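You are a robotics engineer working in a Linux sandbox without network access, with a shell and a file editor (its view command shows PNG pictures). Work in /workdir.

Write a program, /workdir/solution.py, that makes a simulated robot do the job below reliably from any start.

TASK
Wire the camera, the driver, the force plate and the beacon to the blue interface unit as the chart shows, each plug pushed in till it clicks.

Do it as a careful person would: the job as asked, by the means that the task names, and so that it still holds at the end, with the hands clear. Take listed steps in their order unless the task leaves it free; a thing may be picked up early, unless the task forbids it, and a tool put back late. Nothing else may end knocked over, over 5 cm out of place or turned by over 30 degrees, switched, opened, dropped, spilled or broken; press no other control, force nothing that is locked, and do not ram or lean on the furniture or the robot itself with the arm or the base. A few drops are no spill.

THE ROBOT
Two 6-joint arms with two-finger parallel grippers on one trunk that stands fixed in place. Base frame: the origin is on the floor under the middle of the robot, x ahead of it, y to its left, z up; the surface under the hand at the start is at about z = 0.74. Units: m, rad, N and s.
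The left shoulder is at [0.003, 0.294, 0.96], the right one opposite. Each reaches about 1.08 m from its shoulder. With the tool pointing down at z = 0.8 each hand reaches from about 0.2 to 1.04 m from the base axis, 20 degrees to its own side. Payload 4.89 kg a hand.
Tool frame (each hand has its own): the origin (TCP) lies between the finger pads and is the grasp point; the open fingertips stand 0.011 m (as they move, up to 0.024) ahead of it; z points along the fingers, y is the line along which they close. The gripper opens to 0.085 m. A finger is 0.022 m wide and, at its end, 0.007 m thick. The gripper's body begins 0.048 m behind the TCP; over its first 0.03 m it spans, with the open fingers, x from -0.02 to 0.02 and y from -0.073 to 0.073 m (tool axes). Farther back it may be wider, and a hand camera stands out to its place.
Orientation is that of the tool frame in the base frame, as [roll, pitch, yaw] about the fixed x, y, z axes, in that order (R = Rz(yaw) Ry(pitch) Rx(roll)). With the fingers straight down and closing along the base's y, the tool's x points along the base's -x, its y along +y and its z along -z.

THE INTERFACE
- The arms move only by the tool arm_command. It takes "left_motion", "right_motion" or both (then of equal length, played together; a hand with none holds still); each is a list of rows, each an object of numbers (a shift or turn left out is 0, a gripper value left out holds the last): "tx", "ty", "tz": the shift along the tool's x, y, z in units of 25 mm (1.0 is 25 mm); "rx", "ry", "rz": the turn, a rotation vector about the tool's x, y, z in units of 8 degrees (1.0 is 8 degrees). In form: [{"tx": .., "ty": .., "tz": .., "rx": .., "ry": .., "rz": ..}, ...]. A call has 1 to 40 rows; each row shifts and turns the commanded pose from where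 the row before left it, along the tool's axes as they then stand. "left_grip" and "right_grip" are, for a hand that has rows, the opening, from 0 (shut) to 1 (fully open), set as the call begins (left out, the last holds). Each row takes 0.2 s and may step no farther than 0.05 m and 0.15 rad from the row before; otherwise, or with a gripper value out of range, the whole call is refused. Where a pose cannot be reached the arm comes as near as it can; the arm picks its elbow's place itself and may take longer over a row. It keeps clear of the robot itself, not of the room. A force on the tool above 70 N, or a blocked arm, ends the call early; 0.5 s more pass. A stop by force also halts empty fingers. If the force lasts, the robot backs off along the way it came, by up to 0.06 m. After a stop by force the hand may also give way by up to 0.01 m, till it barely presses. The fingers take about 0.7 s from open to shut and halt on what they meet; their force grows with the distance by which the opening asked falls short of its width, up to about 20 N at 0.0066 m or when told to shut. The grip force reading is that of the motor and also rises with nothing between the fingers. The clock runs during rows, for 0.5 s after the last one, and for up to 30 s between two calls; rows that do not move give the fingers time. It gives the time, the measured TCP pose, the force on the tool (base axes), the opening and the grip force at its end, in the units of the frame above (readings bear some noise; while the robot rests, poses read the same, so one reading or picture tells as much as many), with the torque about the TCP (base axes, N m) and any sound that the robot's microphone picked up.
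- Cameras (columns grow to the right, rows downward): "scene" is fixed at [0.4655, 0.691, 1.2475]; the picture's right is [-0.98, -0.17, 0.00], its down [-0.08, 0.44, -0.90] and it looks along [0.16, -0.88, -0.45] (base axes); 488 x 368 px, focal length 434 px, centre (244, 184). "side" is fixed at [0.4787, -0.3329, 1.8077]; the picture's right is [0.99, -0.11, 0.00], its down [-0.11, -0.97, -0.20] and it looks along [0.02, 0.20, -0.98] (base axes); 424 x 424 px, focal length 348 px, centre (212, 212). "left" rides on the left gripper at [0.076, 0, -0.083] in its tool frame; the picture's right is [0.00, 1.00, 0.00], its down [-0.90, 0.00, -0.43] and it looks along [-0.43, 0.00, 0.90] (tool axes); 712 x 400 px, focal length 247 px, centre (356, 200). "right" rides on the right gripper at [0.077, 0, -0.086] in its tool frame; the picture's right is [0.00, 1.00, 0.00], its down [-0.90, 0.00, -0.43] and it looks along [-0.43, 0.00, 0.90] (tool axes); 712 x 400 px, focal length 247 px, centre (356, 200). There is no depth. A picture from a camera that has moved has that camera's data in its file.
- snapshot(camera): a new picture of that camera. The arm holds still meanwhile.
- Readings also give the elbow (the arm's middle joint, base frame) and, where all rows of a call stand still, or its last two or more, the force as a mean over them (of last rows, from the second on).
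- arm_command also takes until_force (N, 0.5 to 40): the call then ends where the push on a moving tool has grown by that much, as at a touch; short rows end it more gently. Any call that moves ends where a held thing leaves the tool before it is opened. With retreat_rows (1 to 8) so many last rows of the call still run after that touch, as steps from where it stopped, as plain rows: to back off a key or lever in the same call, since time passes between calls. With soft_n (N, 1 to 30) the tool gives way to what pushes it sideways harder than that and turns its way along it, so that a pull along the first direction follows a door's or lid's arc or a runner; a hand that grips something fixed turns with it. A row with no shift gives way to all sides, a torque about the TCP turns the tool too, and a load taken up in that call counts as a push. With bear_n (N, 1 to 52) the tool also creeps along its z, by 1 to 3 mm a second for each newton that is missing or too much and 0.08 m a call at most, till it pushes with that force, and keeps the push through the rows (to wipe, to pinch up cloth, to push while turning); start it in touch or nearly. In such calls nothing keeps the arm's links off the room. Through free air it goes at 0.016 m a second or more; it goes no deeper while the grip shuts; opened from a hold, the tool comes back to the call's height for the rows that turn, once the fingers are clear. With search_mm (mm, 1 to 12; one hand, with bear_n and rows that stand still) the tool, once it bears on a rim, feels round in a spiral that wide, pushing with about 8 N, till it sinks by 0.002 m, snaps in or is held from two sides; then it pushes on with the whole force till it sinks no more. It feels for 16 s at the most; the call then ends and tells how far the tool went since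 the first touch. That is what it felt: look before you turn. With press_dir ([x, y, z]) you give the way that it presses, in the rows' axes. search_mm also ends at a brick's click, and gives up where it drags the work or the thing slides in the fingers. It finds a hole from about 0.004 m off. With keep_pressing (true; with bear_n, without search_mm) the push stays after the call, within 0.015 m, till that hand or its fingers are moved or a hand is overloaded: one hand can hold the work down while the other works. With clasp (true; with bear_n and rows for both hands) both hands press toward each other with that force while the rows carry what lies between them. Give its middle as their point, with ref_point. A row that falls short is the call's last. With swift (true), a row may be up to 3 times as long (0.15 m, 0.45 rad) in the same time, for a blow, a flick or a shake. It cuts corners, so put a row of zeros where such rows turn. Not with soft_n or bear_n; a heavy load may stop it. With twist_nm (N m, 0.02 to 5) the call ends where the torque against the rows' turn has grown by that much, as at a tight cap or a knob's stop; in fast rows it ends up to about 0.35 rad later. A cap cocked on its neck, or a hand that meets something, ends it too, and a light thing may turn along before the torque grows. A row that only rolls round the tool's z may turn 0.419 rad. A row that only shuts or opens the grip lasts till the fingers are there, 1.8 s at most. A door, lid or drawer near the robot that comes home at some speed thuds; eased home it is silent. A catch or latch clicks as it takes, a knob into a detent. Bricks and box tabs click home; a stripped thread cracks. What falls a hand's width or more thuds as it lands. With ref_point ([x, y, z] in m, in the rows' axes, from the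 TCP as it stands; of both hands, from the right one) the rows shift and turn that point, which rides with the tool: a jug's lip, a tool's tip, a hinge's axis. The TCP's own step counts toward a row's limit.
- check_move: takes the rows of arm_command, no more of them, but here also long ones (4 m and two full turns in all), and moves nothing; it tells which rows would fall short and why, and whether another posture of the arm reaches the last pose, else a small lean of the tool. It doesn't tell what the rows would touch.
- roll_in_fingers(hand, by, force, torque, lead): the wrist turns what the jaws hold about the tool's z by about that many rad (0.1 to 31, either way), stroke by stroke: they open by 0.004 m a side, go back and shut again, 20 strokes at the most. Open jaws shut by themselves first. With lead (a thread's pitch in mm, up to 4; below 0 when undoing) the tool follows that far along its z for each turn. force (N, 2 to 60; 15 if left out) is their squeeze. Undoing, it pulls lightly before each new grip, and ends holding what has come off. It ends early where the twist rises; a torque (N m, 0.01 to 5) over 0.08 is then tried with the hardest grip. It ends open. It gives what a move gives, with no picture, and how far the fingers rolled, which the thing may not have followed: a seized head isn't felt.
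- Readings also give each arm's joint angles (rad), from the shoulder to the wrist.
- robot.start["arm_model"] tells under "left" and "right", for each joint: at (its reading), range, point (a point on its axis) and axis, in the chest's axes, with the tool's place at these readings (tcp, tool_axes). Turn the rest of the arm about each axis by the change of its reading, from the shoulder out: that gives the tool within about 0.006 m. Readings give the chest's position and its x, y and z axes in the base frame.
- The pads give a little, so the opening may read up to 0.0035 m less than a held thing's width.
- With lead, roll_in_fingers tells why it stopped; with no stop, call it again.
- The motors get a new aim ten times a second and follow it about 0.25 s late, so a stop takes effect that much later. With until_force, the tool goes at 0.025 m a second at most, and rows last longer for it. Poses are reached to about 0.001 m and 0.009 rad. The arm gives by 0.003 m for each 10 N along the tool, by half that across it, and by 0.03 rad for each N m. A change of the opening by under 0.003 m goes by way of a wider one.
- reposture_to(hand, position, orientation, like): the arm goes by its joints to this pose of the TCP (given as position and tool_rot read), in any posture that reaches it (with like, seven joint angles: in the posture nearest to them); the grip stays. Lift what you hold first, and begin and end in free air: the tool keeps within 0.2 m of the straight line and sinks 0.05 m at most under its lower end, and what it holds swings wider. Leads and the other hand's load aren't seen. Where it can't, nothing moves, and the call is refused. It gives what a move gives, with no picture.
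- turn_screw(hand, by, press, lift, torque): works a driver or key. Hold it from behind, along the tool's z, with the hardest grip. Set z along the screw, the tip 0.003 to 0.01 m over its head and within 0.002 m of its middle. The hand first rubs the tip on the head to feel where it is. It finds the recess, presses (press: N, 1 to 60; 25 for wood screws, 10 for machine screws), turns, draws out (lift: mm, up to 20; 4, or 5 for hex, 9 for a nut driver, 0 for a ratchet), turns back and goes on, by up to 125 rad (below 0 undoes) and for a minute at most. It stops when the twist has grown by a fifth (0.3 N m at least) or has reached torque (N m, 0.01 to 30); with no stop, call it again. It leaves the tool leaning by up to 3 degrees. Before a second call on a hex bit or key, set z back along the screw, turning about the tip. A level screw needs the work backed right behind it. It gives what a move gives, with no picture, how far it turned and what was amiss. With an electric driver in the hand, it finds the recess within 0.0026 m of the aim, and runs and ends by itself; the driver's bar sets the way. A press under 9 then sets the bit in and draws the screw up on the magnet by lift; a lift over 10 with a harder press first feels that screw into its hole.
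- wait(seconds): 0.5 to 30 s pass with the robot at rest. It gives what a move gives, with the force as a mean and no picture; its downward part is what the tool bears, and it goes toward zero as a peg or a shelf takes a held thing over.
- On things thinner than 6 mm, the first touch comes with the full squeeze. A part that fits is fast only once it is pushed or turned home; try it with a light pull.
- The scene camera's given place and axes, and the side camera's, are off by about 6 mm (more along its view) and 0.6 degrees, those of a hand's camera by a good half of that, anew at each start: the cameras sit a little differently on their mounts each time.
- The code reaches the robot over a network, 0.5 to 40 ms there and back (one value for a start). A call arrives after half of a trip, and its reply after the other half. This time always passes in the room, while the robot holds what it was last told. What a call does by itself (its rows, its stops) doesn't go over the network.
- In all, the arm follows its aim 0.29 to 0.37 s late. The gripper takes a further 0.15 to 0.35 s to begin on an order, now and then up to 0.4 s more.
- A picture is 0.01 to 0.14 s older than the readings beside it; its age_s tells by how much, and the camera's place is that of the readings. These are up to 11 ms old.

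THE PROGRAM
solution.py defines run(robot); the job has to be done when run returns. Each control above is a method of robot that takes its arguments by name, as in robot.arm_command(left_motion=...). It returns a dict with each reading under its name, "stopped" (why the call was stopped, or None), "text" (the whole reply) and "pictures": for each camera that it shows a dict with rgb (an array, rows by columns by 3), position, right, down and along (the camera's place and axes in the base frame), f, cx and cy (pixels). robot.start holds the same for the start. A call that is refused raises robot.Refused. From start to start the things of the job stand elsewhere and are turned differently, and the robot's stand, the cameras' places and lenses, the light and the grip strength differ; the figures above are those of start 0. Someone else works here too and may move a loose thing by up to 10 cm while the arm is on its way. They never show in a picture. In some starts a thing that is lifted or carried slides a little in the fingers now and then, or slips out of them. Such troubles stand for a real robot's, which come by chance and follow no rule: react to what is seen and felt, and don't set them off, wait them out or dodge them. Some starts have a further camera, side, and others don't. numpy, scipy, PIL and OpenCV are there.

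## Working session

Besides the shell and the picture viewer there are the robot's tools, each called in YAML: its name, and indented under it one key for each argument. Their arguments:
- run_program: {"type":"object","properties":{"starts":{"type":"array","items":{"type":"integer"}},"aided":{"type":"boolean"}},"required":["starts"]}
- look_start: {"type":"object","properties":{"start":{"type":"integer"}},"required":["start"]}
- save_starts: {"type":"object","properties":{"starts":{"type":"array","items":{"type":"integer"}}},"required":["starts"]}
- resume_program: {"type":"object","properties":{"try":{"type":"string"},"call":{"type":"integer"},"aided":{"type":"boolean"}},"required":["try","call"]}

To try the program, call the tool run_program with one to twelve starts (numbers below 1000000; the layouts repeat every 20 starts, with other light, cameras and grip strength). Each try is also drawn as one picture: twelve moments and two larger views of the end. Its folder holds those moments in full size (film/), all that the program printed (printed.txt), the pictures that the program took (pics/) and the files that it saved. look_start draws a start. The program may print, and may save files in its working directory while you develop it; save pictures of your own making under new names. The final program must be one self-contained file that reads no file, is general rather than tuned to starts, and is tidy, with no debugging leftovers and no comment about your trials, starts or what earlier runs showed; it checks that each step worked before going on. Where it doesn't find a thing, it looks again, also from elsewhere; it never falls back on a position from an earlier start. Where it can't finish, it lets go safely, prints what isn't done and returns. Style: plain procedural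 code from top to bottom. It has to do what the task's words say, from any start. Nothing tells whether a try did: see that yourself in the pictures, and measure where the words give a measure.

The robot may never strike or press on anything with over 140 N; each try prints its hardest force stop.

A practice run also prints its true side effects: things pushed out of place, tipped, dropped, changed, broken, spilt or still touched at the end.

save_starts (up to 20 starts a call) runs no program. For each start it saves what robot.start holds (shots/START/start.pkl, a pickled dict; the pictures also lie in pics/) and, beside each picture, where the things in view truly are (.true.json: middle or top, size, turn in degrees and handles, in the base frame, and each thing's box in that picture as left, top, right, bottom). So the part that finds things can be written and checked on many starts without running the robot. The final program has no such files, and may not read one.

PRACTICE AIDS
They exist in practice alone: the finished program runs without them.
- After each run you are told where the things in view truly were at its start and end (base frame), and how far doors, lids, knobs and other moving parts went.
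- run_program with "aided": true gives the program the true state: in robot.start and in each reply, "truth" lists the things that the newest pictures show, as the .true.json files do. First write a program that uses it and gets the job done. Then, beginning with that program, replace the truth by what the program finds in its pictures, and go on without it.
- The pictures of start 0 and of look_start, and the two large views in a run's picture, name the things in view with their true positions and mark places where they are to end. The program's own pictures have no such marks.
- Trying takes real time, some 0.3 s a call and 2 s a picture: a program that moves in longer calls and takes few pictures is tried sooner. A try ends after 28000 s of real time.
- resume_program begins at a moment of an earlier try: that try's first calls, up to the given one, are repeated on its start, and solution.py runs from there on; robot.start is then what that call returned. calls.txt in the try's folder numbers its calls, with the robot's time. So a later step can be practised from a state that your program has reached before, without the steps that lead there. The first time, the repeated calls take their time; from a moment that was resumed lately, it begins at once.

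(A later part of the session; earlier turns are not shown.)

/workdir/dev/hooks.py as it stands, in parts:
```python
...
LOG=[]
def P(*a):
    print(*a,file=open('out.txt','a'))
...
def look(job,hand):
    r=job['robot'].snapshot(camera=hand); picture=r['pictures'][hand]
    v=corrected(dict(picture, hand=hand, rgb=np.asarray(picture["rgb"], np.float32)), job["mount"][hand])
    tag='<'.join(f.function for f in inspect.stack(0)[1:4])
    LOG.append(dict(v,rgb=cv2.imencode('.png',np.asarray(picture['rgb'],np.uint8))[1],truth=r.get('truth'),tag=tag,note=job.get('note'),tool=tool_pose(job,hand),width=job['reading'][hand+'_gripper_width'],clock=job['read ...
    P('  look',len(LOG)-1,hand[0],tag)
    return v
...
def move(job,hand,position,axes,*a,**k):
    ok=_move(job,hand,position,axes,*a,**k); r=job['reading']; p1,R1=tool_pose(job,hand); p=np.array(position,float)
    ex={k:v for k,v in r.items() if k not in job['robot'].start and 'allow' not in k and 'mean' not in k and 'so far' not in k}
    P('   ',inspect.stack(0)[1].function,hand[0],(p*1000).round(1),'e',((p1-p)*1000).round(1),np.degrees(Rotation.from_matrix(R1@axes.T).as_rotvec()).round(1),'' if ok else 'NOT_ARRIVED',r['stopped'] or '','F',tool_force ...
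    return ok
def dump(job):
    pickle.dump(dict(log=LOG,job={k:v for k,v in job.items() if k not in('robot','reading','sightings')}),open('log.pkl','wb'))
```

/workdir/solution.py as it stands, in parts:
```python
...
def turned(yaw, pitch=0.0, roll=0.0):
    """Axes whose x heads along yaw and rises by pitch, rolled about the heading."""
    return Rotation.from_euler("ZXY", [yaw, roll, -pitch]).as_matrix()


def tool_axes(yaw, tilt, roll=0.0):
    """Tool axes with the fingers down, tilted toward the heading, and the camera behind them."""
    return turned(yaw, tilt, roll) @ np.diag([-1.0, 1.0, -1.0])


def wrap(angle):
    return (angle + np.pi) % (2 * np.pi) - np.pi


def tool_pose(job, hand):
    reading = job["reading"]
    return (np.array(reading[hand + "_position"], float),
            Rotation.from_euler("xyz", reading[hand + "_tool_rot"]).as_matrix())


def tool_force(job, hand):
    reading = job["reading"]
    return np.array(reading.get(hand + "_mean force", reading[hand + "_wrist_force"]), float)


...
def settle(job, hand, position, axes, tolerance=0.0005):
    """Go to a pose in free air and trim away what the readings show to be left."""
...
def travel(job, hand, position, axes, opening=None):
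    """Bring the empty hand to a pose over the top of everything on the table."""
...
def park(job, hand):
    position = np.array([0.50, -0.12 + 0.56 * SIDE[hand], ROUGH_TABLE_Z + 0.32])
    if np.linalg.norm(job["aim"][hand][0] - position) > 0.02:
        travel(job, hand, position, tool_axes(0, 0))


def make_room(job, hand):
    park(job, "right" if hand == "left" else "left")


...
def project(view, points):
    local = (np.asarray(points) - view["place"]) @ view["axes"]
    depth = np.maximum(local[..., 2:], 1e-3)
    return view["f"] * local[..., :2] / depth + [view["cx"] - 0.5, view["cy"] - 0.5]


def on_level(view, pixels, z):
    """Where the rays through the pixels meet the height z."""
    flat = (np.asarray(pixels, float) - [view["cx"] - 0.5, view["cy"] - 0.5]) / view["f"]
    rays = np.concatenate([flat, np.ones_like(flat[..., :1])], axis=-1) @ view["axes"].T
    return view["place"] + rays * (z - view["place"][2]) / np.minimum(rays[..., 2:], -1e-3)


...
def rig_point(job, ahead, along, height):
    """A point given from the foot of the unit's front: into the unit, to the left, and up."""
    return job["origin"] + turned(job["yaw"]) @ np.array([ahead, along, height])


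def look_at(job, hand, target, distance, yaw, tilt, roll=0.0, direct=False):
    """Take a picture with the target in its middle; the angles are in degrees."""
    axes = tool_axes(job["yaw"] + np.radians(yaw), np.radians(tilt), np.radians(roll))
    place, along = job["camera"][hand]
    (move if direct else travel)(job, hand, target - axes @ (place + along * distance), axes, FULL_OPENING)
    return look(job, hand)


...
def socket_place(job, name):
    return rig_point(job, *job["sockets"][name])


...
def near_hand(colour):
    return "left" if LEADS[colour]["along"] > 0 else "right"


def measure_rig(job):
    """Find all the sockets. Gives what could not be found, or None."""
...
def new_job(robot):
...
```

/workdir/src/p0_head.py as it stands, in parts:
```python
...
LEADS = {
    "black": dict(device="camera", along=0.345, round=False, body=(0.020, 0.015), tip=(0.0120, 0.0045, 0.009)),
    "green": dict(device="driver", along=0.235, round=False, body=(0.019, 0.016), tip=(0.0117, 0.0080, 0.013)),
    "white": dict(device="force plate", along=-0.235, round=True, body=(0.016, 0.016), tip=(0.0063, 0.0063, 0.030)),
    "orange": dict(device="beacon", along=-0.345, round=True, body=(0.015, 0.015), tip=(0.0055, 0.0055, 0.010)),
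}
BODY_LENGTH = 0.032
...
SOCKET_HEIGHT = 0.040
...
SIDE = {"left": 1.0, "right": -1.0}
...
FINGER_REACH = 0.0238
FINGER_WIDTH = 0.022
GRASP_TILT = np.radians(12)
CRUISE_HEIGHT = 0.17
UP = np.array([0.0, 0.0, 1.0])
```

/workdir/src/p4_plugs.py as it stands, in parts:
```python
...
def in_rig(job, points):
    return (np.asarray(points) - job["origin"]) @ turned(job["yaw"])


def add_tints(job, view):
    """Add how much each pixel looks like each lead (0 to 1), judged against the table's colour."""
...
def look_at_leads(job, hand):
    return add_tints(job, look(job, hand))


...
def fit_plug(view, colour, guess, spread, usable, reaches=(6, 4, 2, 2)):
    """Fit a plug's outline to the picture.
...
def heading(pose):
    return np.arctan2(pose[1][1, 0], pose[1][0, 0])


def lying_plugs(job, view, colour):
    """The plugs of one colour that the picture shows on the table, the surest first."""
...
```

View /workdir/v/a.png

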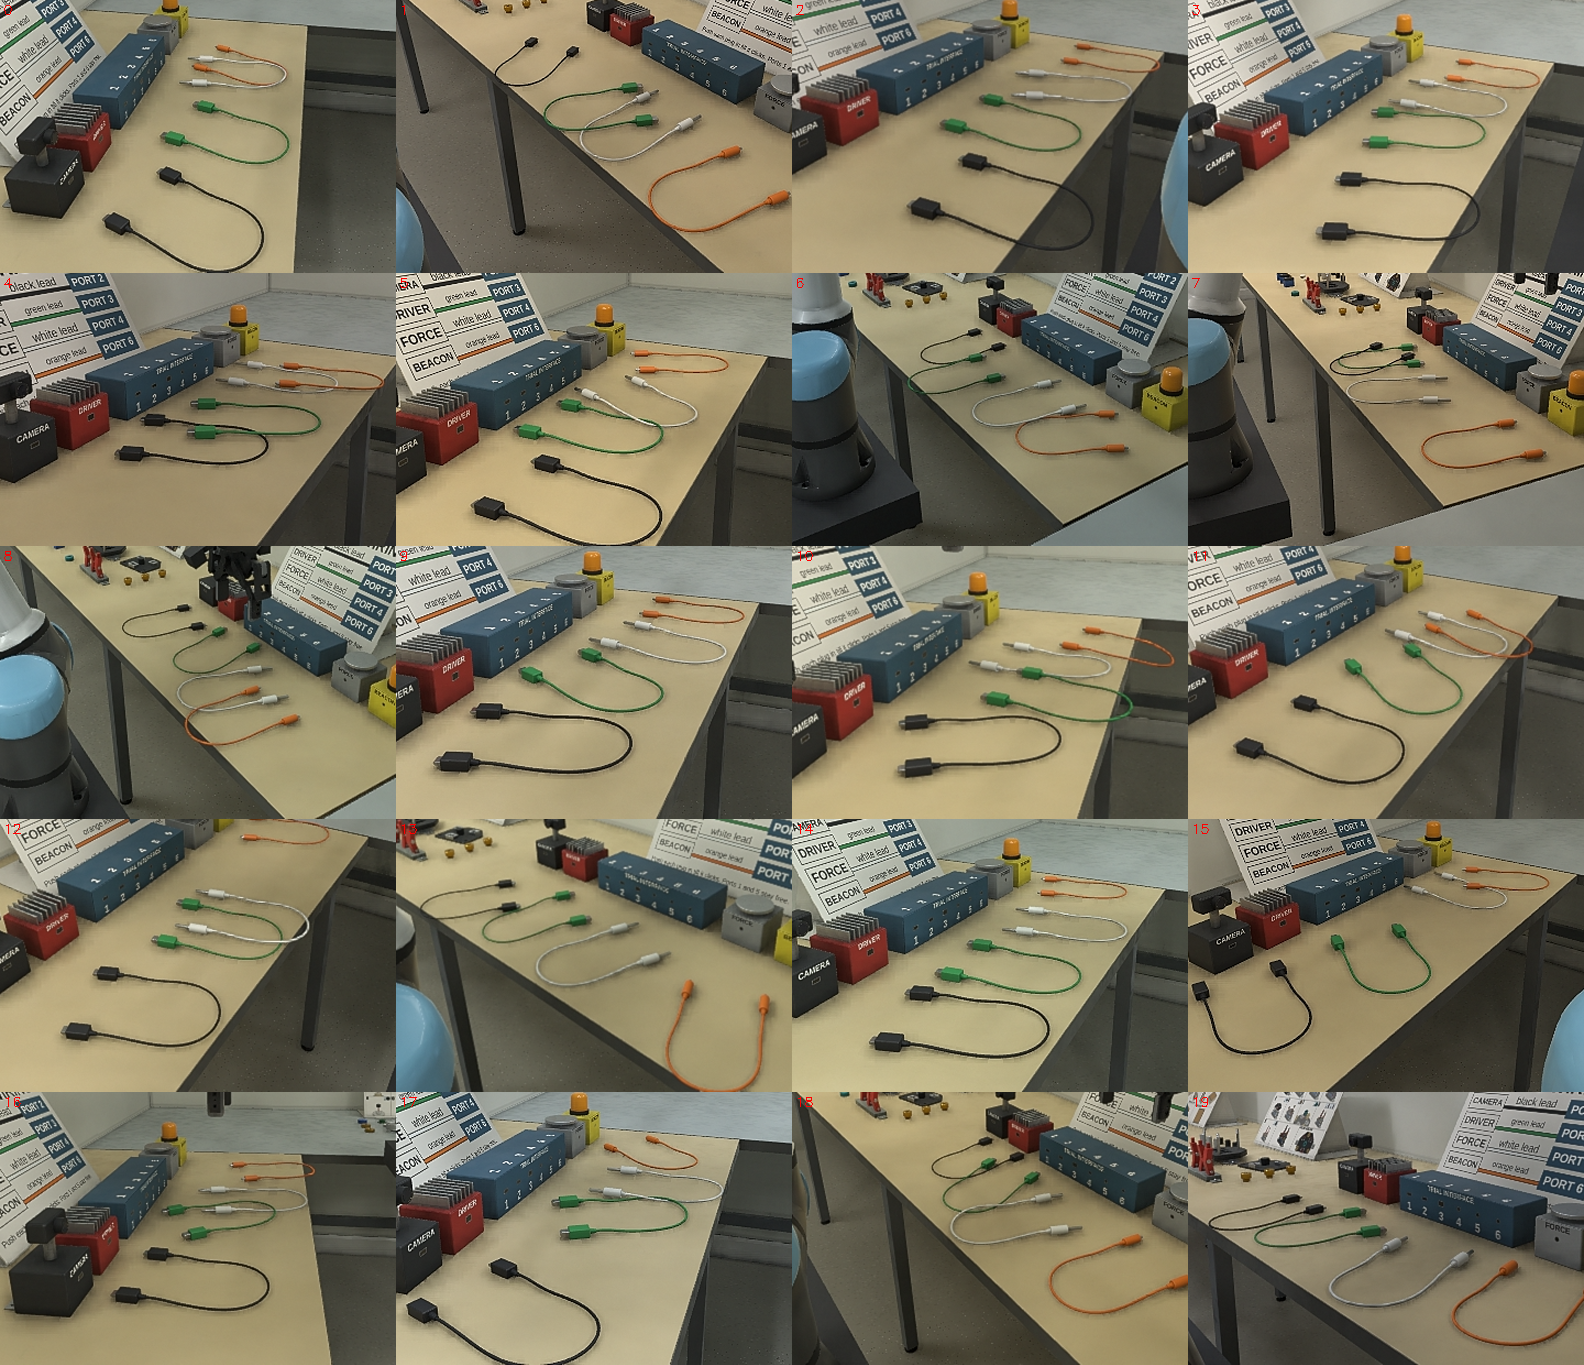

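```bash
cd /workdir && sed -i 's/GRASP_TILT = np.radians(12)/GRASP_TILT = np.radians(8)/; s/^CRUISE_HEIGHT = 0.17/CRUISE_HEIGHT = 0.17\nCARRY_HEIGHT = 0.065/' src/p0_head.py && cat > src/p5_pick.py <<'E'
# ---------------------------------------------------------------- picking a plug up

def compose(outer, inner):
    return outer[0] + outer[1] @ inner[0], outer[1] @ inner[1]


def inverse(pose):
    return -pose[1].T @ pose[0], pose[1].T


def home_pose(job, socket, back=0.0):
    """The pose of a plug that sits in a socket, or stands so far back from that."""
    axes = turned(job["yaw"])
    return socket_place(job, socket) - (BODY_LENGTH / 2 + back) * axes[:, 0], axes


def loose_plugs(job, view, colour):
    """The plugs of a colour that lie on the table, without those that sit in sockets."""
    seated = [on_level(view, project(view, home_pose(job, socket)[0]), job["origin"][2] + 0.008)
              for socket in job["clicked"]]
    return [plug for plug in lying_plugs(job, view, colour)
            if all(np.linalg.norm(plug["pose"][0] - place) > 0.016 for place in seated)]


def survey(job, colour, count, along):
    """Look down from one place after another till so many loose plugs of a colour are found."""
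    plugs = []
    hand = near_hand(colour)
    for shift, ahead in ((0, -0.05), (0.12, -0.07), (-0.12, -0.07), (0, -0.12), (0.24, -0.05), (-0.24, -0.05)):
        make_room(job, hand)
        view = add_tints(job, look_at(job, hand, rig_point(job, ahead, along + shift, 0), 0.36, 0, 0))
        for plug in loose_plugs(job, view, colour):
            same = [other for other in plugs if np.linalg.norm(plug["pose"][0] - other["pose"][0]) < 0.025]
            if all(plug["score"] > other["score"] for other in same):
                plugs = [other for other in plugs if not any(other is twin for twin in same)] + [plug]
        plugs.sort(key=lambda plug: -plug["score"])
        if len(plugs) >= count and plugs[count - 1]["score"] > 0.5:
            break
    return plugs[:count]


def grasp_pose(job, pose, clearance, ahead=0.0, aside=0.0):
    """The tool's pose round a lying plug, with the fingertips so far above the table."""
    axes = tool_axes(heading(pose), GRASP_TILT)
    tips = pose[0] + turned(heading(pose)) @ [ahead - 0.0015, aside, 0]
    tips[2] = job["origin"][2] + clearance
    return tips - FINGER_REACH * axes[:, 2], axes


def hover(job, hand, plug, opening):
    """Stand over a plug and look again, till it is where it was last seen. Gives the plug and the picture."""
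    travel(job, hand, *grasp_pose(job, plug["pose"], 0.06), opening)
    for _ in range(4):
        view = look_at_leads(job, hand)
        plugs = loose_plugs(job, view, plug["colour"])
        if not plugs:
            break
        before = plug["pose"]
        plug = min(plugs, key=lambda plug: np.linalg.norm(plug["pose"][0] - before[0]))
        distance = np.linalg.norm(plug["pose"][0] - before[0])
        if distance > 0.04:
            break
        if distance < 0.008 and abs(wrap(heading(plug["pose"]) - heading(before))) < 0.2:
            return plug, view
        move(job, hand, *grasp_pose(job, plug["pose"], 0.06))
    return None, None


def set_grip(job, hand, opening):
    move(job, hand, *job["aim"][hand], opening, rest=5)
    return job["reading"][hand + "_gripper_width"]


def see_held(job, hand, colour, held):
    """Fit the plug between the fingers. Gives its pose in the tool's axes and how well it fits."""
    def usable(points, pixels, normals):
        return abs(points[:, 1]) < 0.4 * LEADS[colour]["body"][0]

    view = look_at_leads(job, hand)
    pose, agreement = fit_plug(view, colour, compose(view["tool"], held), [0.002, 0.001, 0.0003, 0, 0.01, 0], usable)
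    return compose(inverse(view["tool"]), pose), agreement


def pick_up(job, hand, plug):
    """Take a lying plug by its body. Gives its pose in the tool's axes, or None."""
    colour = plug["colour"]
    width = LEADS[colour]["body"][0]
    plug, view = hover(job, hand, plug, width + 0.010)
    if plug is None:
        return None
    move(job, hand, *grasp_pose(job, plug["pose"], 0.022))
    grasp = grasp_pose(job, plug["pose"], 0.003)
    if move(job, hand, *grasp, until_force=6) and settle(job, hand, *grasp):
        if abs(set_grip(job, hand, 0) - width) < 0.0015:
            held = compose(inverse(tool_pose(job, hand)), plug["pose"])
            pitch = np.arctan2(held[1][2, 0], -held[1][0, 0])
            return held[0] * [1, 0, 1], tool_axes(0, pitch).T
    set_grip(job, hand, width + 0.012)
    move(job, hand, *grasp_pose(job, plug["pose"], 0.06))
    return None


E
cat > src/p6_insert.py <<'E'
# ---------------------------------------------------------------- plugging in

def move_plug(job, hand, held, pose, **options):
    return move(job, hand, *compose(pose, inverse(held)), **options)


def push_in(job, hand, colour, held, socket, offset):
    """Push the held plug into a socket in small steps. Tells whether it clicked."""
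    length = LEADS[colour]["tip"][2]
    home, axes = home_pose(job, socket)
    home = home + axes @ np.r_[0, offset]
    out = length + 0.003
    settle(job, hand, *compose((home - out * axes[:, 0], axes), inverse(held)))
    move(job, hand, *job["aim"][hand], rest=4)
    unloaded = tool_force(job, hand)
    clicked = False
    while out > -0.012 and not clicked:
        out -= 0.004 if 0.008 < out < length - 0.006 else 0.002
        move_plug(job, hand, held, (home - out * axes[:, 0], axes), rest=3)
        clicked = "snap" in str(job["reading"].get("heard"))
        push = (unloaded - tool_force(job, hand)) @ axes[:, 0]
        depth = length + (compose(tool_pose(job, hand), held)[0] - home) @ axes[:, 0]
        P('      out',round(out*1000,1),'depth',round(depth*1000,1),'push',round(push,1))
        if push > (9 if depth < 0.0025 else 22):
            break
    if clicked:
        move_plug(job, hand, held, (home - (out - 0.001) * axes[:, 0], axes), rest=3)
        move_plug(job, hand, held, (home, axes))
    else:
        move_plug(job, hand, held, (home - (length + 0.004) * axes[:, 0], axes))
    return clicked


def plug_in(job, hand, colour, held, socket):
    report(job, hand, colour, held, 'closed')
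    centre, axes = compose(job["aim"][hand], held)
    move_plug(job, hand, held, (np.r_[centre[:2], job["origin"][2] + CARRY_HEIGHT], axes))
    report(job, hand, colour, held, 'lifted')
    centre, axes = home_pose(job, socket, 0.075)
    move_plug(job, hand, held, (centre + (CARRY_HEIGHT - SOCKET_HEIGHT) * UP, axes), pace=0.6)
    move_plug(job, hand, held, (centre, axes))
    report(job, hand, colour, held, 'staged')
    clicked = False
    if job["reading"][hand + "_gripper_width"] > 0.01:
        for offset in ((0, 0), (0, 0.0015), (0, -0.0015), (0.0015, 0), (-0.0015, 0), (0, 0.003), (0, -0.003)):
            clicked = push_in(job, hand, colour, held, socket, offset)
            Q(colour, socket, 'push', offset, clicked)
            if clicked:
                break
        report(job, hand, colour, held, 'pushed')
        if not clicked:
            centre, axes = home_pose(job, socket, 0.11)
            move_plug(job, hand, held, (centre, axes))
            move_plug(job, hand, held, (centre - 0.031 * UP, axes), until_force=5)
    set_grip(job, hand, LEADS[colour]["body"][0] + 0.010)
    at, axes = job["aim"][hand]
    move(job, hand, at - 0.04 * axes[:, 2], axes)
    look(job, hand)
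    return clicked


def wire_lead(job, colour, port):
    sockets = sorted((LEADS[colour]["device"], port), key=lambda socket: job["sockets"][socket][1])
    hand = near_hand(colour)
    for attempt in range(5):
        free = [socket for socket in sockets if socket not in job["clicked"]]
        if not free:
            break
        plugs = survey(job, colour, len(free), np.mean([job["sockets"][socket][1] for socket in sockets]))
        Q(colour, 'survey', [((in_rig(job, p["pose"][0])[:2]*1000).round().tolist(), round(np.degrees(heading(p["pose"]))), round(float(p["score"]),2)) for p in plugs])
        if not plugs:
            break
        plugs.sort(key=lambda plug: in_rig(job, plug["pose"][0])[1])
        index = 0
        if len(plugs) == 2:
            spans = [in_rig(job, plugs[1]["pose"][0])[1] - job["sockets"][free[0]][1],
                     job["sockets"][free[1]][1] - in_rig(job, plugs[0]["pose"][0])[1]]
            index = int(np.argmin(abs(np.array(spans) - 0.17)))
        held = pick_up(job, hand, plugs[index])
        if not held: Q(colour, 'PICK FAILED')
        if held and plug_in(job, hand, colour, held, free[index]):
            job["clicked"].add(free[index])


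E
cat >> dev/hooks.py <<'E'
def Q(*a):
    P('#',*a)
OFF={'black':0.0005,'green':-0.0015,'white':-0.010,'orange':0}
def true_plugs(T):
    out=[]
    for t in T or []:
        if 'plug' in t['name']:
            c=t['name'].split()[0]; y=np.radians(t['yaw']+90); p=np.radians(90-t.get('tilt',0))
            out.append((c,(np.array(t['centre'])+OFF[c]*turned(y,p)[:,0],turned(y,p))))
    return out
def fmt_held(h):
    return '%s p%.1f y%.1f'%((h[0]*1000).round(1),np.degrees(np.arctan2(h[1][2,0],-h[1][0,0])),np.degrees(np.arcsin(h[1][1,0])))
def true_held(job,hand,colour):
    tool=tool_pose(job,hand)
    T=[compose(inverse(tool),p) for c,p in true_plugs(LOG[-1]['truth']) if c==colour]
    return fmt_held(min(T,key=lambda p:np.linalg.norm(p[0]))) if T else ''
def report(job,hand,colour,held,what):
    seen,ag=see_held(job,hand,colour,held)
    LOG[-1].update(held=held,colour=colour,what=what)
    Q('   ',colour,what,len(LOG)-1,'held',fmt_held(held),'seen',fmt_held(seen),round(ag,2),'true',true_held(job,hand,colour),'w',job['reading'][hand+'_gripper_width'])
E
cat > dev/run1.py <<'E'
def run(robot):
    job=new_job(robot)
    try:
        Q(measure_rig(job),(job['origin']*1000).round(2))
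        P(job['reading']['text'])
        for colour,port in zip(LEADS,(2,3,4,6)):
            wire_lead(job,colour,port)
        for h in SIDE: park(job,h)
        print(len(job['clicked']),job['clicked'])
    finally:
        dump(job)
E
cat src/p*.py dev/hooks.py dev/run1.py > solution.py && python3 -c "import ast;ast.parse(open('solution.py').read())"
```

```text
(no output)
```

run_program:
  starts: [0,22,23,27]
  aided: true

```text
start 0: the program crashed; ended at 118 s after 63 calls; force stops 0; side effects: none; picture: runs/007_start0/film.png
truly, at the start (base frame, m): black lead middle [0.562, 0.2, 0.743]; black lead plug middle [0.696, 0.215, 0.747], turned -111.0 degrees; black lead plug middle [0.651, 0.099, 0.747], turned -111.0 degrees; green lead middle [0.54, -0.031, 0.743]; green lead plug middle [0.673, -0.003, 0.748], turned -105.0 degrees; green lead plug middle [0.641, -0.123, 0.748], turned -105.0 degrees; white lead middle [0.561, -0.296, 0.744]; white lead plug middle [0.696, -0.343, 0.748], turned -84.0 degrees; white lead plug middle [0.685, -0.219, 0.748], turned -84.0 degrees; orange lead middle [0.558, -0.316, 0.743]; orange lead plug middle [0.655, -0.415, 0.747], turned -110.0 degrees; orange lead plug middle [0.688, -0.295, 0.747], turned -106.0 degrees
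truly, at the end (base frame, m): black lead middle [0.562, 0.2, 0.743]; black lead plug middle [0.696, 0.215, 0.747], turned -111.0 degrees; black lead plug middle [0.651, 0.099, 0.747], turned -111.0 degrees; green lead middle [0.54, -0.031, 0.743]; green lead plug middle [0.673, -0.003, 0.748], turned -105.0 degrees; green lead plug middle [0.641, -0.123, 0.748], turned -105.0 degrees; white lead middle [0.561, -0.296, 0.744]; white lead plug middle [0.696, -0.343, 0.748], turned -84.0 degrees; white lead plug middle [0.685, -0.219, 0.748], turned -84.0 degrees; orange lead middle [0.558, -0.316, 0.743]; orange lead plug middle [0.655, -0.415, 0.747], turned -110.0 degrees; orange lead plug middle [0.688, -0.295, 0.747], turned -106.0 degrees; wiring chart middle [1.006, -0.089, 0.873], turned -88.0 degrees
Traceback (most recent call last):
  File "solution.py", line 783, in run
    wire_lead(job,colour,port)
    ~~~~~~~~~^^^^^^^^^^^^^^^^^
  File "solution.py", line 703, in wire_lead
    plugs = survey(job, colour, len(free), np.mean([job["sockets"][socket][1] for socket in sockets]))
  File "solution.py", line 563, in survey
    view = add_tints(job, look_at(job, hand, rig_point(job, ahead, along + shift, 0), 0.36, 0, 0))
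  File "solution.py", line 363, in add_tints
    at, axes = view["tool"]
               ~~~~^^^^^^^^
KeyError: 'tool'

start 22: the program crashed; ended at 116 s after 63 calls; force stops 0; side effects: none; picture: runs/007_start22/film.png
truly, at the start (base frame, m): black lead middle [0.302, 0.163, 0.74]; black lead plug middle [0.417, 0.232, 0.747], turned -87.0 degrees; black lead plug middle [0.424, 0.108, 0.747], turned -87.0 degrees; green lead middle [0.392, -0.036, 0.743]; green lead plug middle [0.513, 0.026, 0.748], turned -90.0 degrees; green lead plug middle [0.513, -0.098, 0.748], turned -90.0 degrees; white lead middle [0.368, -0.261, 0.743]; white lead plug middle [0.512, -0.266, 0.748], turned -66.0 degrees; white lead plug middle [0.463, -0.152, 0.748], turned -66.0 degrees; orange lead middle [0.356, -0.46, 0.743]; orange lead plug middle [0.482, -0.508, 0.747], turned -84.0 degrees; orange lead plug middle [0.469, -0.385, 0.747], turned -84.0 degrees; wiring chart middle [0.861, -0.041, 0.873], turned -90.0 degrees
truly, at the end (base frame, m): black lead middle [0.302, 0.163, 0.74]; black lead plug middle [0.417, 0.232, 0.747], turned -87.0 degrees; black lead plug middle [0.424, 0.108, 0.747], turned -87.0 degrees; green lead middle [0.392, -0.036, 0.743]; green lead plug middle [0.513, 0.026, 0.748], turned -90.0 degrees; green lead plug middle [0.513, -0.098, 0.748], turned -90.0 degrees; white lead middle [0.368, -0.261, 0.743]; white lead plug middle [0.512, -0.266, 0.748], turned -66.0 degrees; white lead plug middle [0.463, -0.152, 0.748], turned -66.0 degrees; orange lead middle [0.356, -0.46, 0.743]; orange lead plug middle [0.482, -0.508, 0.747], turned -84.0 degrees; orange lead plug middle [0.469, -0.385, 0.747], turned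 -84.0 degrees; wiring chart middle [0.861, -0.041, 0.873], turned -90.0 degrees
Traceback (most recent call last):
  File "solution.py", line 783, in run
    wire_lead(job,colour,port)
    ~~~~~~~~~^^^^^^^^^^^^^^^^^
  File "solution.py", line 703, in wire_lead
    plugs = survey(job, colour, len(free), np.mean([job["sockets"][socket][1] for socket in sockets]))
  File "solution.py", line 563, in survey
    view = add_tints(job, look_at(job, hand, rig_point(job, ahead, along + shift, 0), 0.36, 0, 0))
  File "solution.py", line 363, in add_tints
    at, axes = view["tool"]
               ~~~~^^^^^^^^
KeyError: 'tool'

start 23: the program crashed; ended at 115 s after 63 calls; force stops 0; side effects: none; picture: runs/007_start23/film.png
truly, at the start (base frame, m): black lead middle [0.343, 0.134, 0.743]; black lead plug middle [0.43, 0.237, 0.747], turned -68.0 degrees; black lead plug middle [0.477, 0.122, 0.747], turned -68.0 degrees; green lead middle [0.409, -0.104, 0.743]; green lead plug middle [0.497, 0.0, 0.748], turned -68.0 degrees; green lead plug middle [0.545, -0.115, 0.748], turned -68.0 degrees; white lead middle [0.406, -0.246, 0.743]; white lead plug middle [0.541, -0.296, 0.748], turned -85.0 degrees; white lead plug middle [0.53, -0.173, 0.748], turned -85.0 degrees; orange lead middle [0.375, -0.429, 0.743]; orange lead plug middle [0.502, -0.475, 0.747], turned -83.0 degrees; orange lead plug middle [0.486, -0.352, 0.747], turned -83.0 degrees; wiring chart middle [0.874, -0.083, 0.873], turned -84.0 degrees; thumb nut middle [0.559, 0.48, 0.751], turned -90.0 degrees; thumb nut middle [0.497, 0.48, 0.751], turned -90.0 degrees; thumb nut middle [0.621, 0.48, 0.751], turned -90.0 degrees
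truly, at the end (base frame, m): black lead middle [0.343, 0.134, 0.743]; black lead plug middle [0.43, 0.237, 0.747], turned -68.0 degrees; black lead plug middle [0.477, 0.122, 0.747], turned -68.0 degrees; green lead middle [0.409, -0.104, 0.743]; green lead plug middle [0.497, 0.0, 0.748], turned -68.0 degrees; green lead plug middle [0.545, -0.115, 0.748], turned -68.0 degrees; white lead middle [0.406, -0.246, 0.743]; white lead plug middle [0.541, -0.296, 0.748], turned -85.0 degrees; white lead plug middle [0.53, -0.173, 0.748], turned -85.0 degrees; orange lead middle [0.375, -0.429, 0.743]; orange lead plug middle [0.502, -0.475, 0.747], turned -83.0 degrees; orange lead plug middle [0.486, -0.352, 0.747], turned -83.0 degrees; wiring chart middle [0.874, -0.083, 0.873], turned -84.0 degrees
Traceback (most recent call last):
  File "solution.py", line 783, in run
    wire_lead(job,colour,port)
    ~~~~~~~~~^^^^^^^^^^^^^^^^^
  File "solution.py", line 703, in wire_lead
    plugs = survey(job, colour, len(free), np.mean([job["sockets"][socket][1] for socket in sockets]))
  File "solution.py", line 563, in survey
    view = add_tints(job, look_at(job, hand, rig_point(job, ahead, along + shift, 0), 0.36, 0, 0))
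  File "solution.py", line 363, in add_tints
    at, axes = view["tool"]
               ~~~~^^^^^^^^
KeyError: 'tool'

start 27: the program crashed; ended at 118 s after 63 calls; force stops 0; side effects: none; picture: runs/007_start27/film.png
truly, at the start (base frame, m): black lead middle [0.483, 0.03, 0.744]; black lead plug middle [0.573, 0.128, 0.747], turned -65.0 degrees; black lead plug middle [0.618, 0.016, 0.747], turned -70.0 degrees; green lead middle [0.514, 0.055, 0.744]; green lead plug middle [0.648, 0.08, 0.748], turned -106.0 degrees; green lead plug middle [0.611, -0.039, 0.748], turned -105.0 degrees; white lead middle [0.468, -0.142, 0.743]; white lead plug middle [0.558, -0.254, 0.748], turned -116.0 degrees; white lead plug middle [0.612, -0.143, 0.748], turned -116.0 degrees; orange lead middle [0.509, -0.45, 0.743]; orange lead plug middle [0.615, -0.533, 0.747], turned -101.0 degrees; orange lead plug middle [0.638, -0.411, 0.747], turned -101.0 degrees
truly, at the end (base frame, m): black lead middle [0.483, 0.03, 0.744]; black lead plug middle [0.573, 0.128, 0.747], turned -65.0 degrees; black lead plug middle [0.618, 0.016, 0.747], turned -70.0 degrees; green lead middle [0.514, 0.055, 0.744]; green lead plug middle [0.648, 0.08, 0.748], turned -106.0 degrees; green lead plug middle [0.611, -0.039, 0.748], turned -105.0 degrees; white lead middle [0.468, -0.142, 0.743]; white lead plug middle [0.558, -0.254, 0.748], turned -116.0 degrees; white lead plug middle [0.612, -0.143, 0.748], turned -116.0 degrees; orange lead middle [0.509, -0.45, 0.743]; orange lead plug middle [0.615, -0.533, 0.747], turned -101.0 degrees; orange lead plug middle [0.638, -0.411, 0.747], turned -101.0 degrees; wiring chart middle [0.961, -0.074, 0.873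], turned -90.0 degrees
Traceback (most recent call last):
  File "solution.py", line 783, in run
    wire_lead(job,colour,port)
    ~~~~~~~~~^^^^^^^^^^^^^^^^^
  File "solution.py", line 703, in wire_lead
    plugs = survey(job, colour, len(free), np.mean([job["sockets"][socket][1] for socket in sockets]))
  File "solution.py", line 563, in survey
    view = add_tints(job, look_at(job, hand, rig_point(job, ahead, along + shift, 0), 0.36, 0, 0))
  File "solution.py", line 363, in add_tints
    at, axes = view["tool"]
               ~~~~^^^^^^^^
KeyError: 'tool'
```

```bash
cd /workdir && sed -i 's/v=corrected(dict(picture, hand=hand, rgb/v=corrected(dict(picture, hand=hand, tool=tool_pose(job,hand), rgb/' dev/hooks.py && cat > dev/build.sh <<'E'
#!/bin/sh
cd /workdir && cat src/p*.py dev/hooks.py dev/${1:-run1}.py > solution.py && python3 -c "import ast;ast.parse(open('solution.py').read())" && (python3 -m pyflakes solution.py 2>/dev/null | grep -v redefinition; true)
E
chmod +x dev/build.sh; dev/build.sh; grep -A32 '^# None' runs/007_start0/out.txt | cut -c1-200 | grep -v '^left_\|^right_'
```

```text
# None [ 782.22 -170.48  739.92]
clock: 106.3
right joints allow a turn about the tool's z of: [2.967, -2.967]
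chest position: [0.0, -0.0002, 0.96]
chest axes: [[1.0, 0.0, 0.0], [0.0, 1.0, 0.0], [0.0, 0.0, 1.0]]
    travel r [ 706.7 -494.   909.9] e [ 0.5 -0.8  0.9] [-0.1 -0.1  0.1]   F [-0.5  0.2  0.8] w 0.085 0.1 t 108.2 
    travel r [ 500. -680. 1060.] e [-0.3 -1.9  0.7] [ 0.  -0.1 -0. ]   F [-0.7 -0.1 -0.6] w 0.085 0.1 t 112.5 
    travel l [652.3  36.7 981.9] e [ 0.3 -0.4 -1.4] [ 0.2 -0.1 -0.1]   F [ 0.4 -0.2 -1.1] w 0.0853 0.0 t 117.7 
  look 23 l look_at<survey<wire_lead
```

run_program:
  starts: [0]
  aided: true

```text
start 0: the program ran to its end; ended at 576 s after 390 calls; force stops 0; side effects: none; picture: runs/008_start0/film.png
truly, at the start (base frame, m): black lead middle [0.562, 0.2, 0.743]; black lead plug middle [0.696, 0.215, 0.747], turned -111.0 degrees; black lead plug middle [0.651, 0.099, 0.747], turned -111.0 degrees; green lead middle [0.54, -0.031, 0.743]; green lead plug middle [0.673, -0.003, 0.748], turned -105.0 degrees; green lead plug middle [0.641, -0.123, 0.748], turned -105.0 degrees; white lead middle [0.561, -0.296, 0.744]; white lead plug middle [0.696, -0.343, 0.748], turned -84.0 degrees; white lead plug middle [0.685, -0.219, 0.748], turned -84.0 degrees; orange lead middle [0.558, -0.316, 0.743]; orange lead plug middle [0.655, -0.415, 0.747], turned -110.0 degrees; orange lead plug middle [0.688, -0.295, 0.747], turned -106.0 degrees
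truly, at the end (base frame, m): black lead middle [0.665, 0.036, 0.762]; black lead plug middle [0.765, 0.174, 0.78], turned -89.0 degrees; black lead plug middle [0.765, -0.1, 0.78], turned -90.0 degrees; green lead middle [0.656, -0.038, 0.758]; green lead plug middle [0.767, 0.065, 0.78], turned -90.0 degrees; green lead plug middle [0.767, -0.147, 0.78], turned -90.0 degrees; white lead middle [0.655, -0.301, 0.759]; white lead plug middle [0.776, -0.405, 0.78], turned -90.0 degrees; white lead plug middle [0.776, -0.194, 0.78], turned -90.0 degrees; orange lead middle [0.657, -0.4, 0.758]; orange lead plug middle [0.766, -0.515, 0.78], turned -90.0 degrees; orange lead plug middle [0.765, -0.288, 0.78], turned -90.0 degrees; thumb nut middle [0.771, 0.43, 0.751], turned -90.0 degrees; palm plate middle [0.768, 0.567, 0.753], turned -78.0 degrees
8 {2, 3, 4, 'camera', 6, 'force plate', 'beacon', 'driver'}
```

```bash
cd /workdir; grep '^#' runs/008_start0/out.txt | cut -c1-220
```

```text
# None [ 782.44 -170.31  740.1 ]
# black survey [([-130.0, 269.0], -22, 0.65), ([-85.0, 384.0], -22, 0.52)]
#     black closed 27 held [-3.2 -0.  20.2] p7.7 y0.0 seen [-3.1 -0.3 20.2] p7.6 y0.0 1.0 true [-2.3 -0.5 19.7] p7.7 y0.3 w 0.02
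#     black lifted 28 held [-3.2 -0.  20.2] p7.7 y0.0 seen [-3.  -0.  20.3] p7.8 y0.0 0.85 true [-2.1  0.2 20.2] p7.7 y0.3 w 0.02
#     black staged 29 held [-3.2 -0.  20.2] p7.7 y0.0 seen [-2.6 -0.1 20.2] p7.8 y0.0 1.0 true [-2.1  0.2 19.8] p7.8 y0.0 w 0.02
# black camera push (0, 0) True
#     black pushed 30 held [-3.2 -0.  20.2] p7.7 y0.0 seen [-3.8 -0.2 20.3] p7.7 y0.0 0.46 true [-2.5  0.2 20.5] p6.4 y-0.1 w 0.02
# black survey [([-130.0, 268.0], -13, 0.59)]
#     black closed 34 held [-1.  -0.  20.2] p8.0 y0.0 seen [-1.3 -0.2 20.3] p8.1 y0.0 1.0 true [-0.3  0.4 20.7] p8.0 y-0.4 w 0.02
#     black lifted 35 held [-1.  -0.  20.2] p8.0 y0.0 seen [-1.3 -0.3 20.3] p8.1 y0.0 0.81 true [ 0.1  0.3 20.2] p8.0 y-0.4 w 0.02
#     black staged 36 held [-1.  -0.  20.2] p8.0 y0.0 seen [-1.8 -0.2 20.4] p8.1 y0.0 1.0 true [-0.3  0.4 20.5] p7.9 y-0.0 w 0.02
# black 2 push (0, 0) True
#     black pushed 37 held [-1.  -0.  20.2] p8.0 y0.0 seen [-1.8 -0.4 20.3] p8.0 y0.0 0.46 true [-0.  -0.3 20.3] p7.9 y-0.0 w 0.02
# green survey [([-142.0, 48.0], -16, 0.88), ([-110.0, 168.0], -14, 0.8)]
#     green closed 41 held [-2.8  0.  19.9] p7.9 y0.0 seen [-2.5 -0.3 19.9] p8.0 y0.0 0.96 true [-2.4 -0.4 19.9] p7.9 y-0.1 w 0.0188
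#     green lifted 42 held [-2.8  0.  19.9] p7.9 y0.0 seen [-2.7 -0.2 19.9] p8.0 y0.0 0.92 true [-2.7  0.4 20.5] p7.9 y-0.1 w 0.0188
#     green staged 43 held [-2.8  0.  19.9] p7.9 y0.0 seen [-2.9 -0.1 19.9] p8.0 y0.0 0.96 true [-2.2  0.4 20.2] p8.0 y-0.1 w 0.0188
# green driver push (0, 0) True
#     green pushed 44 held [-2.8  0.  19.9] p7.9 y0.0 seen [-3.3 -0.3 20. ] p8.0 y0.0 1.0 true [-2.   0.1 19.9] p7.7 y-0.1 w 0.0188
# green survey [([-141.0, 49.0], -28, 0.95)]
#     green closed 48 held [-1.6 -0.  17.7] p7.8 y0.0 seen [-1.7 -0.5 17.7] p7.8 y0.0 0.92 true [-1.2 -0.6 17.7] p7.8 y-0.4 w 0.0192
#     green lifted 49 held [-1.6 -0.  17.7] p7.8 y0.0 seen [-1.2 -0.2 17.7] p7.9 y0.0 0.85 true [-1.1 -0.4 17.7] p7.8 y-0.4 w 0.0192
#     green staged 50 held [-1.6 -0.  17.7] p7.8 y0.0 seen [-1.2 -0.3 17.7] p7.9 y0.0 0.85 true [-1.2 -0.1 17.8] p7.7 y-0.0 w 0.0192
# green 3 push (0, 0) True
#     green pushed 51 held [-1.6 -0.  17.7] p7.8 y0.0 seen [-1.8 -0.2 17.7] p7.8 y0.0 0.46 true [-0.6 -0.3 17.9] p7.9 y0.0 w 0.0188
# white survey [([-95.0, -174.0], 6, 1.0), ([-105.0, -48.0], 7, 1.0)]
#     white closed 55 held [-2.9 -0.  18.8] p8.0 y0.0 seen [-2.5 -0.6 18.7] p7.9 y-0.0 1.0 true [-1.5  0.2 18.7] p8.0 y-0.1 w 0.0154
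#     white lifted 56 held [-2.9 -0.  18.8] p8.0 y0.0 seen [-2.7 -0.4 18.7] p7.9 y0.0 1.0 true [-1.2  0.2 18.9] p8.0 y-0.1 w 0.0154
#     white staged 57 held [-2.9 -0.  18.8] p8.0 y0.0 seen [-2.9 -0.3 18.7] p7.9 y0.0 1.0 true [-1.4 -0.2 18.5] p8.1 y-0.2 w 0.0154
# white force plate push (0, 0) True
#     white pushed 58 held [-2.9 -0.  18.8] p8.0 y0.0 seen [-2.5 -0.1 18.7] p8.0 y0.0 0.79 true [-1.6  0.4 18.8] p7.7 y-0.4 w 0.0154
# white survey [([-104.0, -49.0], 14, 1.0)]
#     white closed 62 held [-1.7  0.  19.1] p8.1 y0.0 seen [-2.2 -0.7 19.2] p8.1 y0.0 0.84 true [-0.5 -0.  19.1] p8.1 y0.2 w 0.0158
#     white lifted 63 held [-1.7  0.  19.1] p8.1 y0.0 seen [-1.8 -0.9 19.1] p8.0 y0.0 1.0 true [-0.7 -0.4 19. ] p8.0 y0.2 w 0.0158
#     white staged 64 held [-1.7  0.  19.1] p8.1 y0.0 seen [-2.  -0.5 19.1] p8.0 y0.0 1.0 true [-0.7 -0.5 18.8] p8.4 y0.5 w 0.0158
# white 4 push (0, 0) True
#     white pushed 65 held [-1.7  0.  19.1] p8.1 y0.0 seen [-1.8 -0.1 19.1] p8.1 y0.0 0.8 true [-0.9 -0.3 18.9] p8.2 y-0.4 w 0.0158
# orange survey [([-126.0, -244.0], -20, 0.99), ([-94.0, -125.0], -16, 0.94)]
#     orange closed 69 held [-2.1  0.  19.2] p8.1 y0.0 seen [-1.8  0.2 19.1] p8.0 y0.0 0.88 true [-0.4  0.5 18.5] p8.1 y0.7 w 0.0147
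#     orange lifted 70 held [-2.1  0.  19.2] p8.1 y0.0 seen [-1.7 -0.3 19.2] p8.2 y0.0 1.0 true [ 0.   0.  18.8] p8.1 y0.7 w 0.0147
#     orange staged 71 held [-2.1  0.  19.2] p8.1 y0.0 seen [-1.6 -0.5 19.2] p8.2 y0.0 1.0 true [-1.1  0.  19.1] p8.2 y0.6 w 0.0147
# orange 6 push (0, 0) True
#     orange pushed 72 held [-2.1  0.  19.2] p8.1 y0.0 seen [-2.8 -0.6 19.2] p8.0 y0.0 0.88 true [-0.4 -0.4 19.2] p8.3 y-0.3 w 0.0147
# orange survey [([-127.0, -246.0], -18, 1.0)]
#     orange closed 76 held [-1.7 -0.  19. ] p8.1 y0.0 seen [-1.2  0.1 18.9] p8.0 y0.0 1.0 true [ 0.1 -0.4 19.4] p8.1 y0.5 w 0.0148
#     orange lifted 77 held [-1.7 -0.  19. ] p8.1 y0.0 seen [-1.3 -0.1 19. ] p8.1 y0.0 1.0 true [ 0.3 -0.1 19.2] p8.1 y0.5 w 0.0148
#     orange staged 78 held [-1.7 -0.  19. ] p8.1 y0.0 seen [-1.4 -0.6 19. ] p8.1 y0.0 1.0 true [-0.4  0.3 19.2] p8.0 y-0.4 w 0.0148
# orange beacon push (0, 0) True
#     orange pushed 79 held [-1.7 -0.  19. ] p8.1 y0.0 seen [-2.8 -0.3 19.1] p8.0 y-0.0 0.83 true [-0.2  0.2 19. ] p7.9 y-0.2 w 0.0148
```

View /workdir/runs/008_start0/film.png

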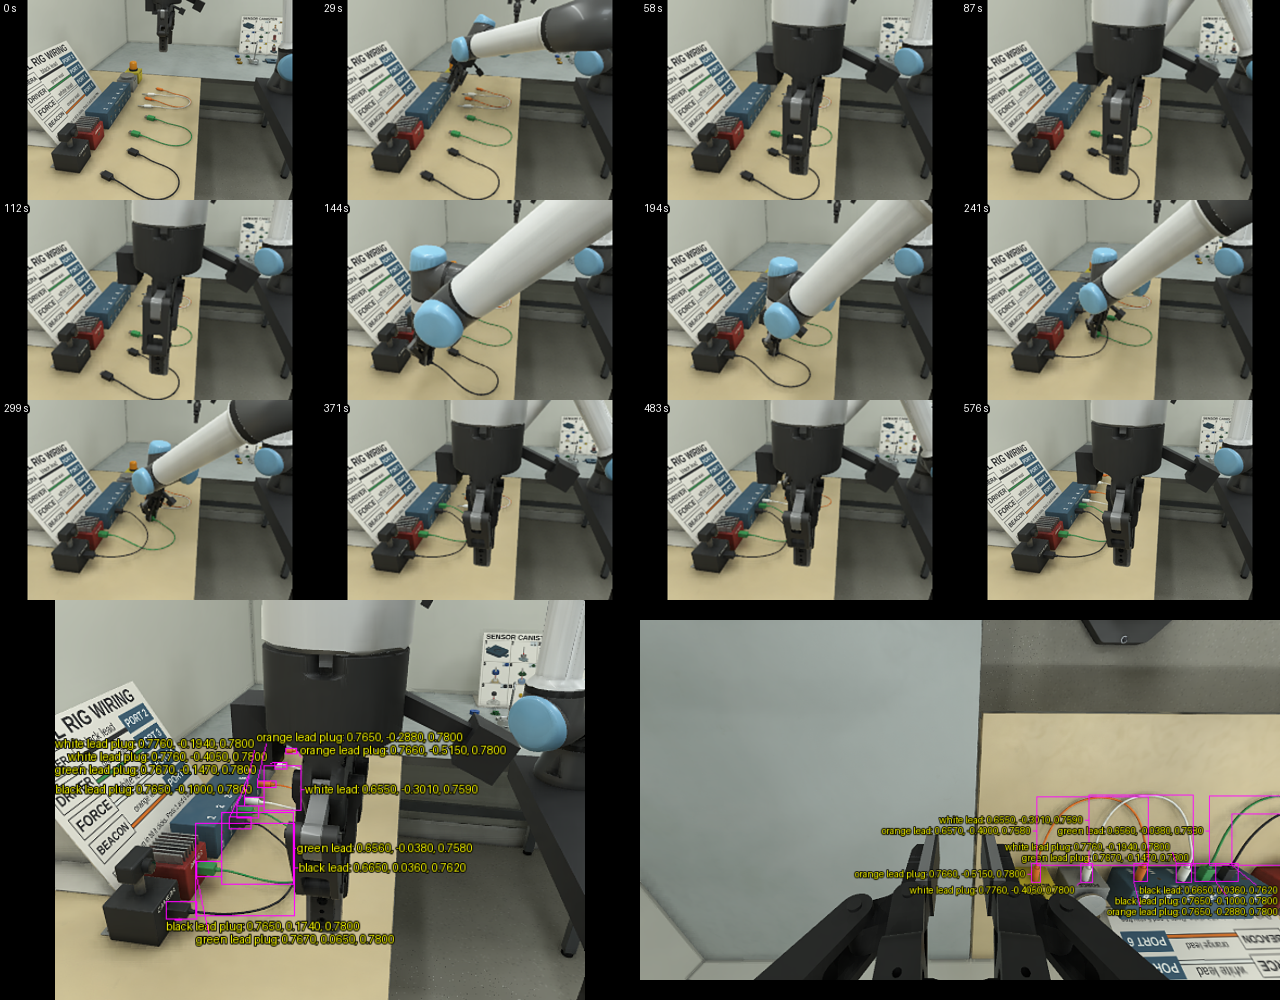

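```bash
cd /workdir && grep -n 'black survey' runs/008_start0/out.txt | head -2; awk '/black survey/{n++} n==1' runs/008_start0/out.txt | grep -v '^#' | cut -c1-150
```

```text
89:# black survey [([-130.0, 269.0], -22, 0.65), ([-85.0, 384.0], -22, 0.52)]
140:# black survey [([-130.0, 268.0], -13, 0.59)]
    travel l [691.4 214.9 910.1] e [ 1.2  0.4 -0.5] [0.3 0.2 0.1]   F [-0.2  0.6  0.2] w 0.0305 0.2 t 129.3 
    travel l [691.4 214.9 823.7] e [ 0.4 -0.1  0.4] [0.3 0.2 0.1]   F [-0.4 -0.1 -0.3] w 0.0305 0.1 t 131.3 
  look 26 l look_at_leads<hover<pick_up
    pick_up l [692.9 215.4 785.7] e [ 0.5 -0.3 -0.6] [ 0.3  0.2 -0.1]   F [ 0.3 -0.1  0.3] w 0.0305 0.0 t 133.1 
    pick_up l [692.9 215.4 766.7] e [0.4 0.5 0.7] [ 0.3  0.2 -0.1]   F [-0.2 -0.1  0.4] w 0.0305 0.0 t 134.6 
    settle l [692.9 215.4 766.7] e [0.3 0.5 0.6] [ 0.3  0.2 -0.1]   F [ 0.1  0.  -0.1] w 0.0305 0.1 t 135.4 
    settle l [692.9 215.4 766.7] e [-0.6  0.6 -0.6] [ 0.3  0.2 -0.1]   F [-0.6  0.3  0.2] w 0.0305 0.1 t 136.4 
    settle l [692.9 215.4 766.7] e [ 0.5 -0.4 -0.6] [ 0.3  0.2 -0.1]   F [-0.3 -0.2 -0.3] w 0.0305 0.0 t 137.5 
    settle l [692.9 215.4 766.7] e [ 0.5 -0.4 -0.6] [ 0.3  0.2 -0.1]   F [-0.2  0.  -1.1] w 0.0305 0.0 t 138.5 
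    settle l [692.9 215.4 766.7] e [ 0.3  0.8 -0.4] [ 0.3  0.2 -0.1]   F [-0.5  0.1 -0.7] w 0.0305 0.0 t 139.6 
    settle l [692.9 215.4 766.7] e [-0.9  0.6  0.6] [ 0.3  0.2 -0.1]   F [-0.7  0.7  0.4] w 0.0305 0.1 t 140.6 
    set_grip l [692.9 215.4 766.7] e [-0.9  0.6  0.5] [ 0.3  0.2 -0.1]   F [-0.1  0.   0.1] w 0.02 19.8 t 142.8 
  look 27 l look_at_leads<see_held<report
    move_plug l [692.9 215.4 824.7] e [-2.  -1.1 -1. ] [ 0.3  0.2 -0.1]   F [ 0.2  0.1 -0.3] w 0.02 19.6 t 144.5 
  look 28 l look_at_leads<see_held<report
    move_plug l [684.6 174.4 825.1] e [-1.1  0.2  1.4] [ 0.2 -0.1 -0.2]   F [ 0.   0.  -0.6] w 0.02 19.4 t 147.7 
    move_plug l [684.6 174.4 800.1] e [-0.9  0.3  0.2] [ 0.2 -0.1 -0.2]   F [-0.8  0.1  0.2] w 0.02 19.9 t 149.0 
  look 29 l look_at_leads<see_held<report
    settle l [747.6 174.6 800.1] e [-0.8 -0.6  1.1] [ 0.2 -0.1 -0.2]   F [ 0.1 -0.3 -0.6] w 0.02 19.5 t 151.4 
    settle l [747.6 174.6 800.1] e [-1.2  0.5 -0.1] [ 0.2 -0.1 -0.2]   F [-0.4  0.6  0.5] w 0.02 19.8 t 152.5 
    settle l [747.6 174.6 800.1] e [ 0.4 -0.2 -0. ] [ 0.2 -0.1 -0.2]   F [0.4 0.6 0.4] w 0.02 19.7 t 153.5 
    push_in l [747.6 174.6 800.1] e [ 0.4 -0.2 -0. ] [ 0.2 -0.1 -0.2]   F [-0.1 -0.1 -0.2] w 0.02 20.2 t 155.1 
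    move_plug l [749.6 174.6 800.1] e [ 1.  -0.8 -0.1] [ 0.2 -0.1 -0.2]   F [ 0.1 -0.2 -0.1] w 0.02 19.9 t 156.8 
      out 10.0 depth 0.1 push -0.2
    move_plug l [751.6 174.6 800.1] e [ 0.5 -0.6 -0. ] [ 0.2  0.1 -0.1]   F [-0.4 -0.2 -2.5] w 0.02 19.4 t 158.4 
      out 8.0 depth 1.5 push 0.4
    move_plug l [753.6 174.6 800.1] e [ 0.2 -0.2  0.1] [ 0.2  0.2 -0.1]   F [-3.  -0.3 -2.6] w 0.02 19.8 t 160.0 
      out 6.0 depth 3.2 push 2.9
    move_plug l [755.6 174.6 800.1] e [-0.1  0.  -0. ] [ 0.4  0.4 -0. ]   F [-6.7  2.1 -1.6] w 0.02 19.8 t 161.7 
      out 4.0 depth 4.8 push 6.6
    move_plug l [757.6 174.6 800.1] e [-1.9 -0.   0.1] [ 0.4  0.4 -0. ]   F [-7.   2.1 -1.9] w 0.02 20.1 t 163.3 
      out 2.0 depth 5.0 push 7.0
    move_plug l [759.6 174.6 800.1] e [-2.4  0.1  0.2] [ 0.3  0.6 -0.1]   F [-11.5   1.6  -0.5] w 0.02 19.3 t 164.9 
      out 0.0 depth 6.4 push 11.4
    move_plug l [761.6 174.6 800.1] e [-1.6 -0.  -0. ] [0.2 0.5 0.2]   F [-9.7  3.1  1.4] w 0.02 20.0 t 166.6 {'heard': 'snap'}
      out -2.0 depth 9.3 push 9.6
    move_plug l [762.6 174.6 800.1] e [-2.1  0.1  0.1] [0.1 0.6 0. ]   F [-9.5  1.6 -0.3] w 0.02 19.9 t 168.2 
    move_plug l [759.6 174.6 800.1] e [ 0.8  0.2 -0.1] [-0.   0.3 -0.1]   F [-3.9 -0.3 -0.3] w 0.02 19.0 t 169.2 
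  look 30 l look_at_leads<see_held<report
    set_grip l [759.6 174.6 800.1] e [ 0.8  0.2 -0.1] [-0.   0.3 -0.1]   F [-0.2  0.2 -0.3] w 0.0302 0.2 t 171.9 
    plug_in l [754.2 174.6 839.8] e [ 0.5 -1.3 -0.3] [-0.   0.1 -0.1]   F [ 0.4 -0.9 -0.9] w 0.0302 0.0 t 173.3 
  look 31 l plug_in<wire_lead<run
    travel l [754.2 174.6 910.1] e [0.2 0.3 0.2] [-0.   0.1 -0.1]   F [-0.6 -0.1 -0.1] w 0.0302 0.0 t 175.2 
    travel l [652.4  36.9 982. ] e [-0.  -0.7  0.2] [-0.1 -0.2  0. ]   F [-0.7  0.2  0. ] w 0.0853 0.1 t 178.2 
  look 32 l look_at<survey<wire_lead
```

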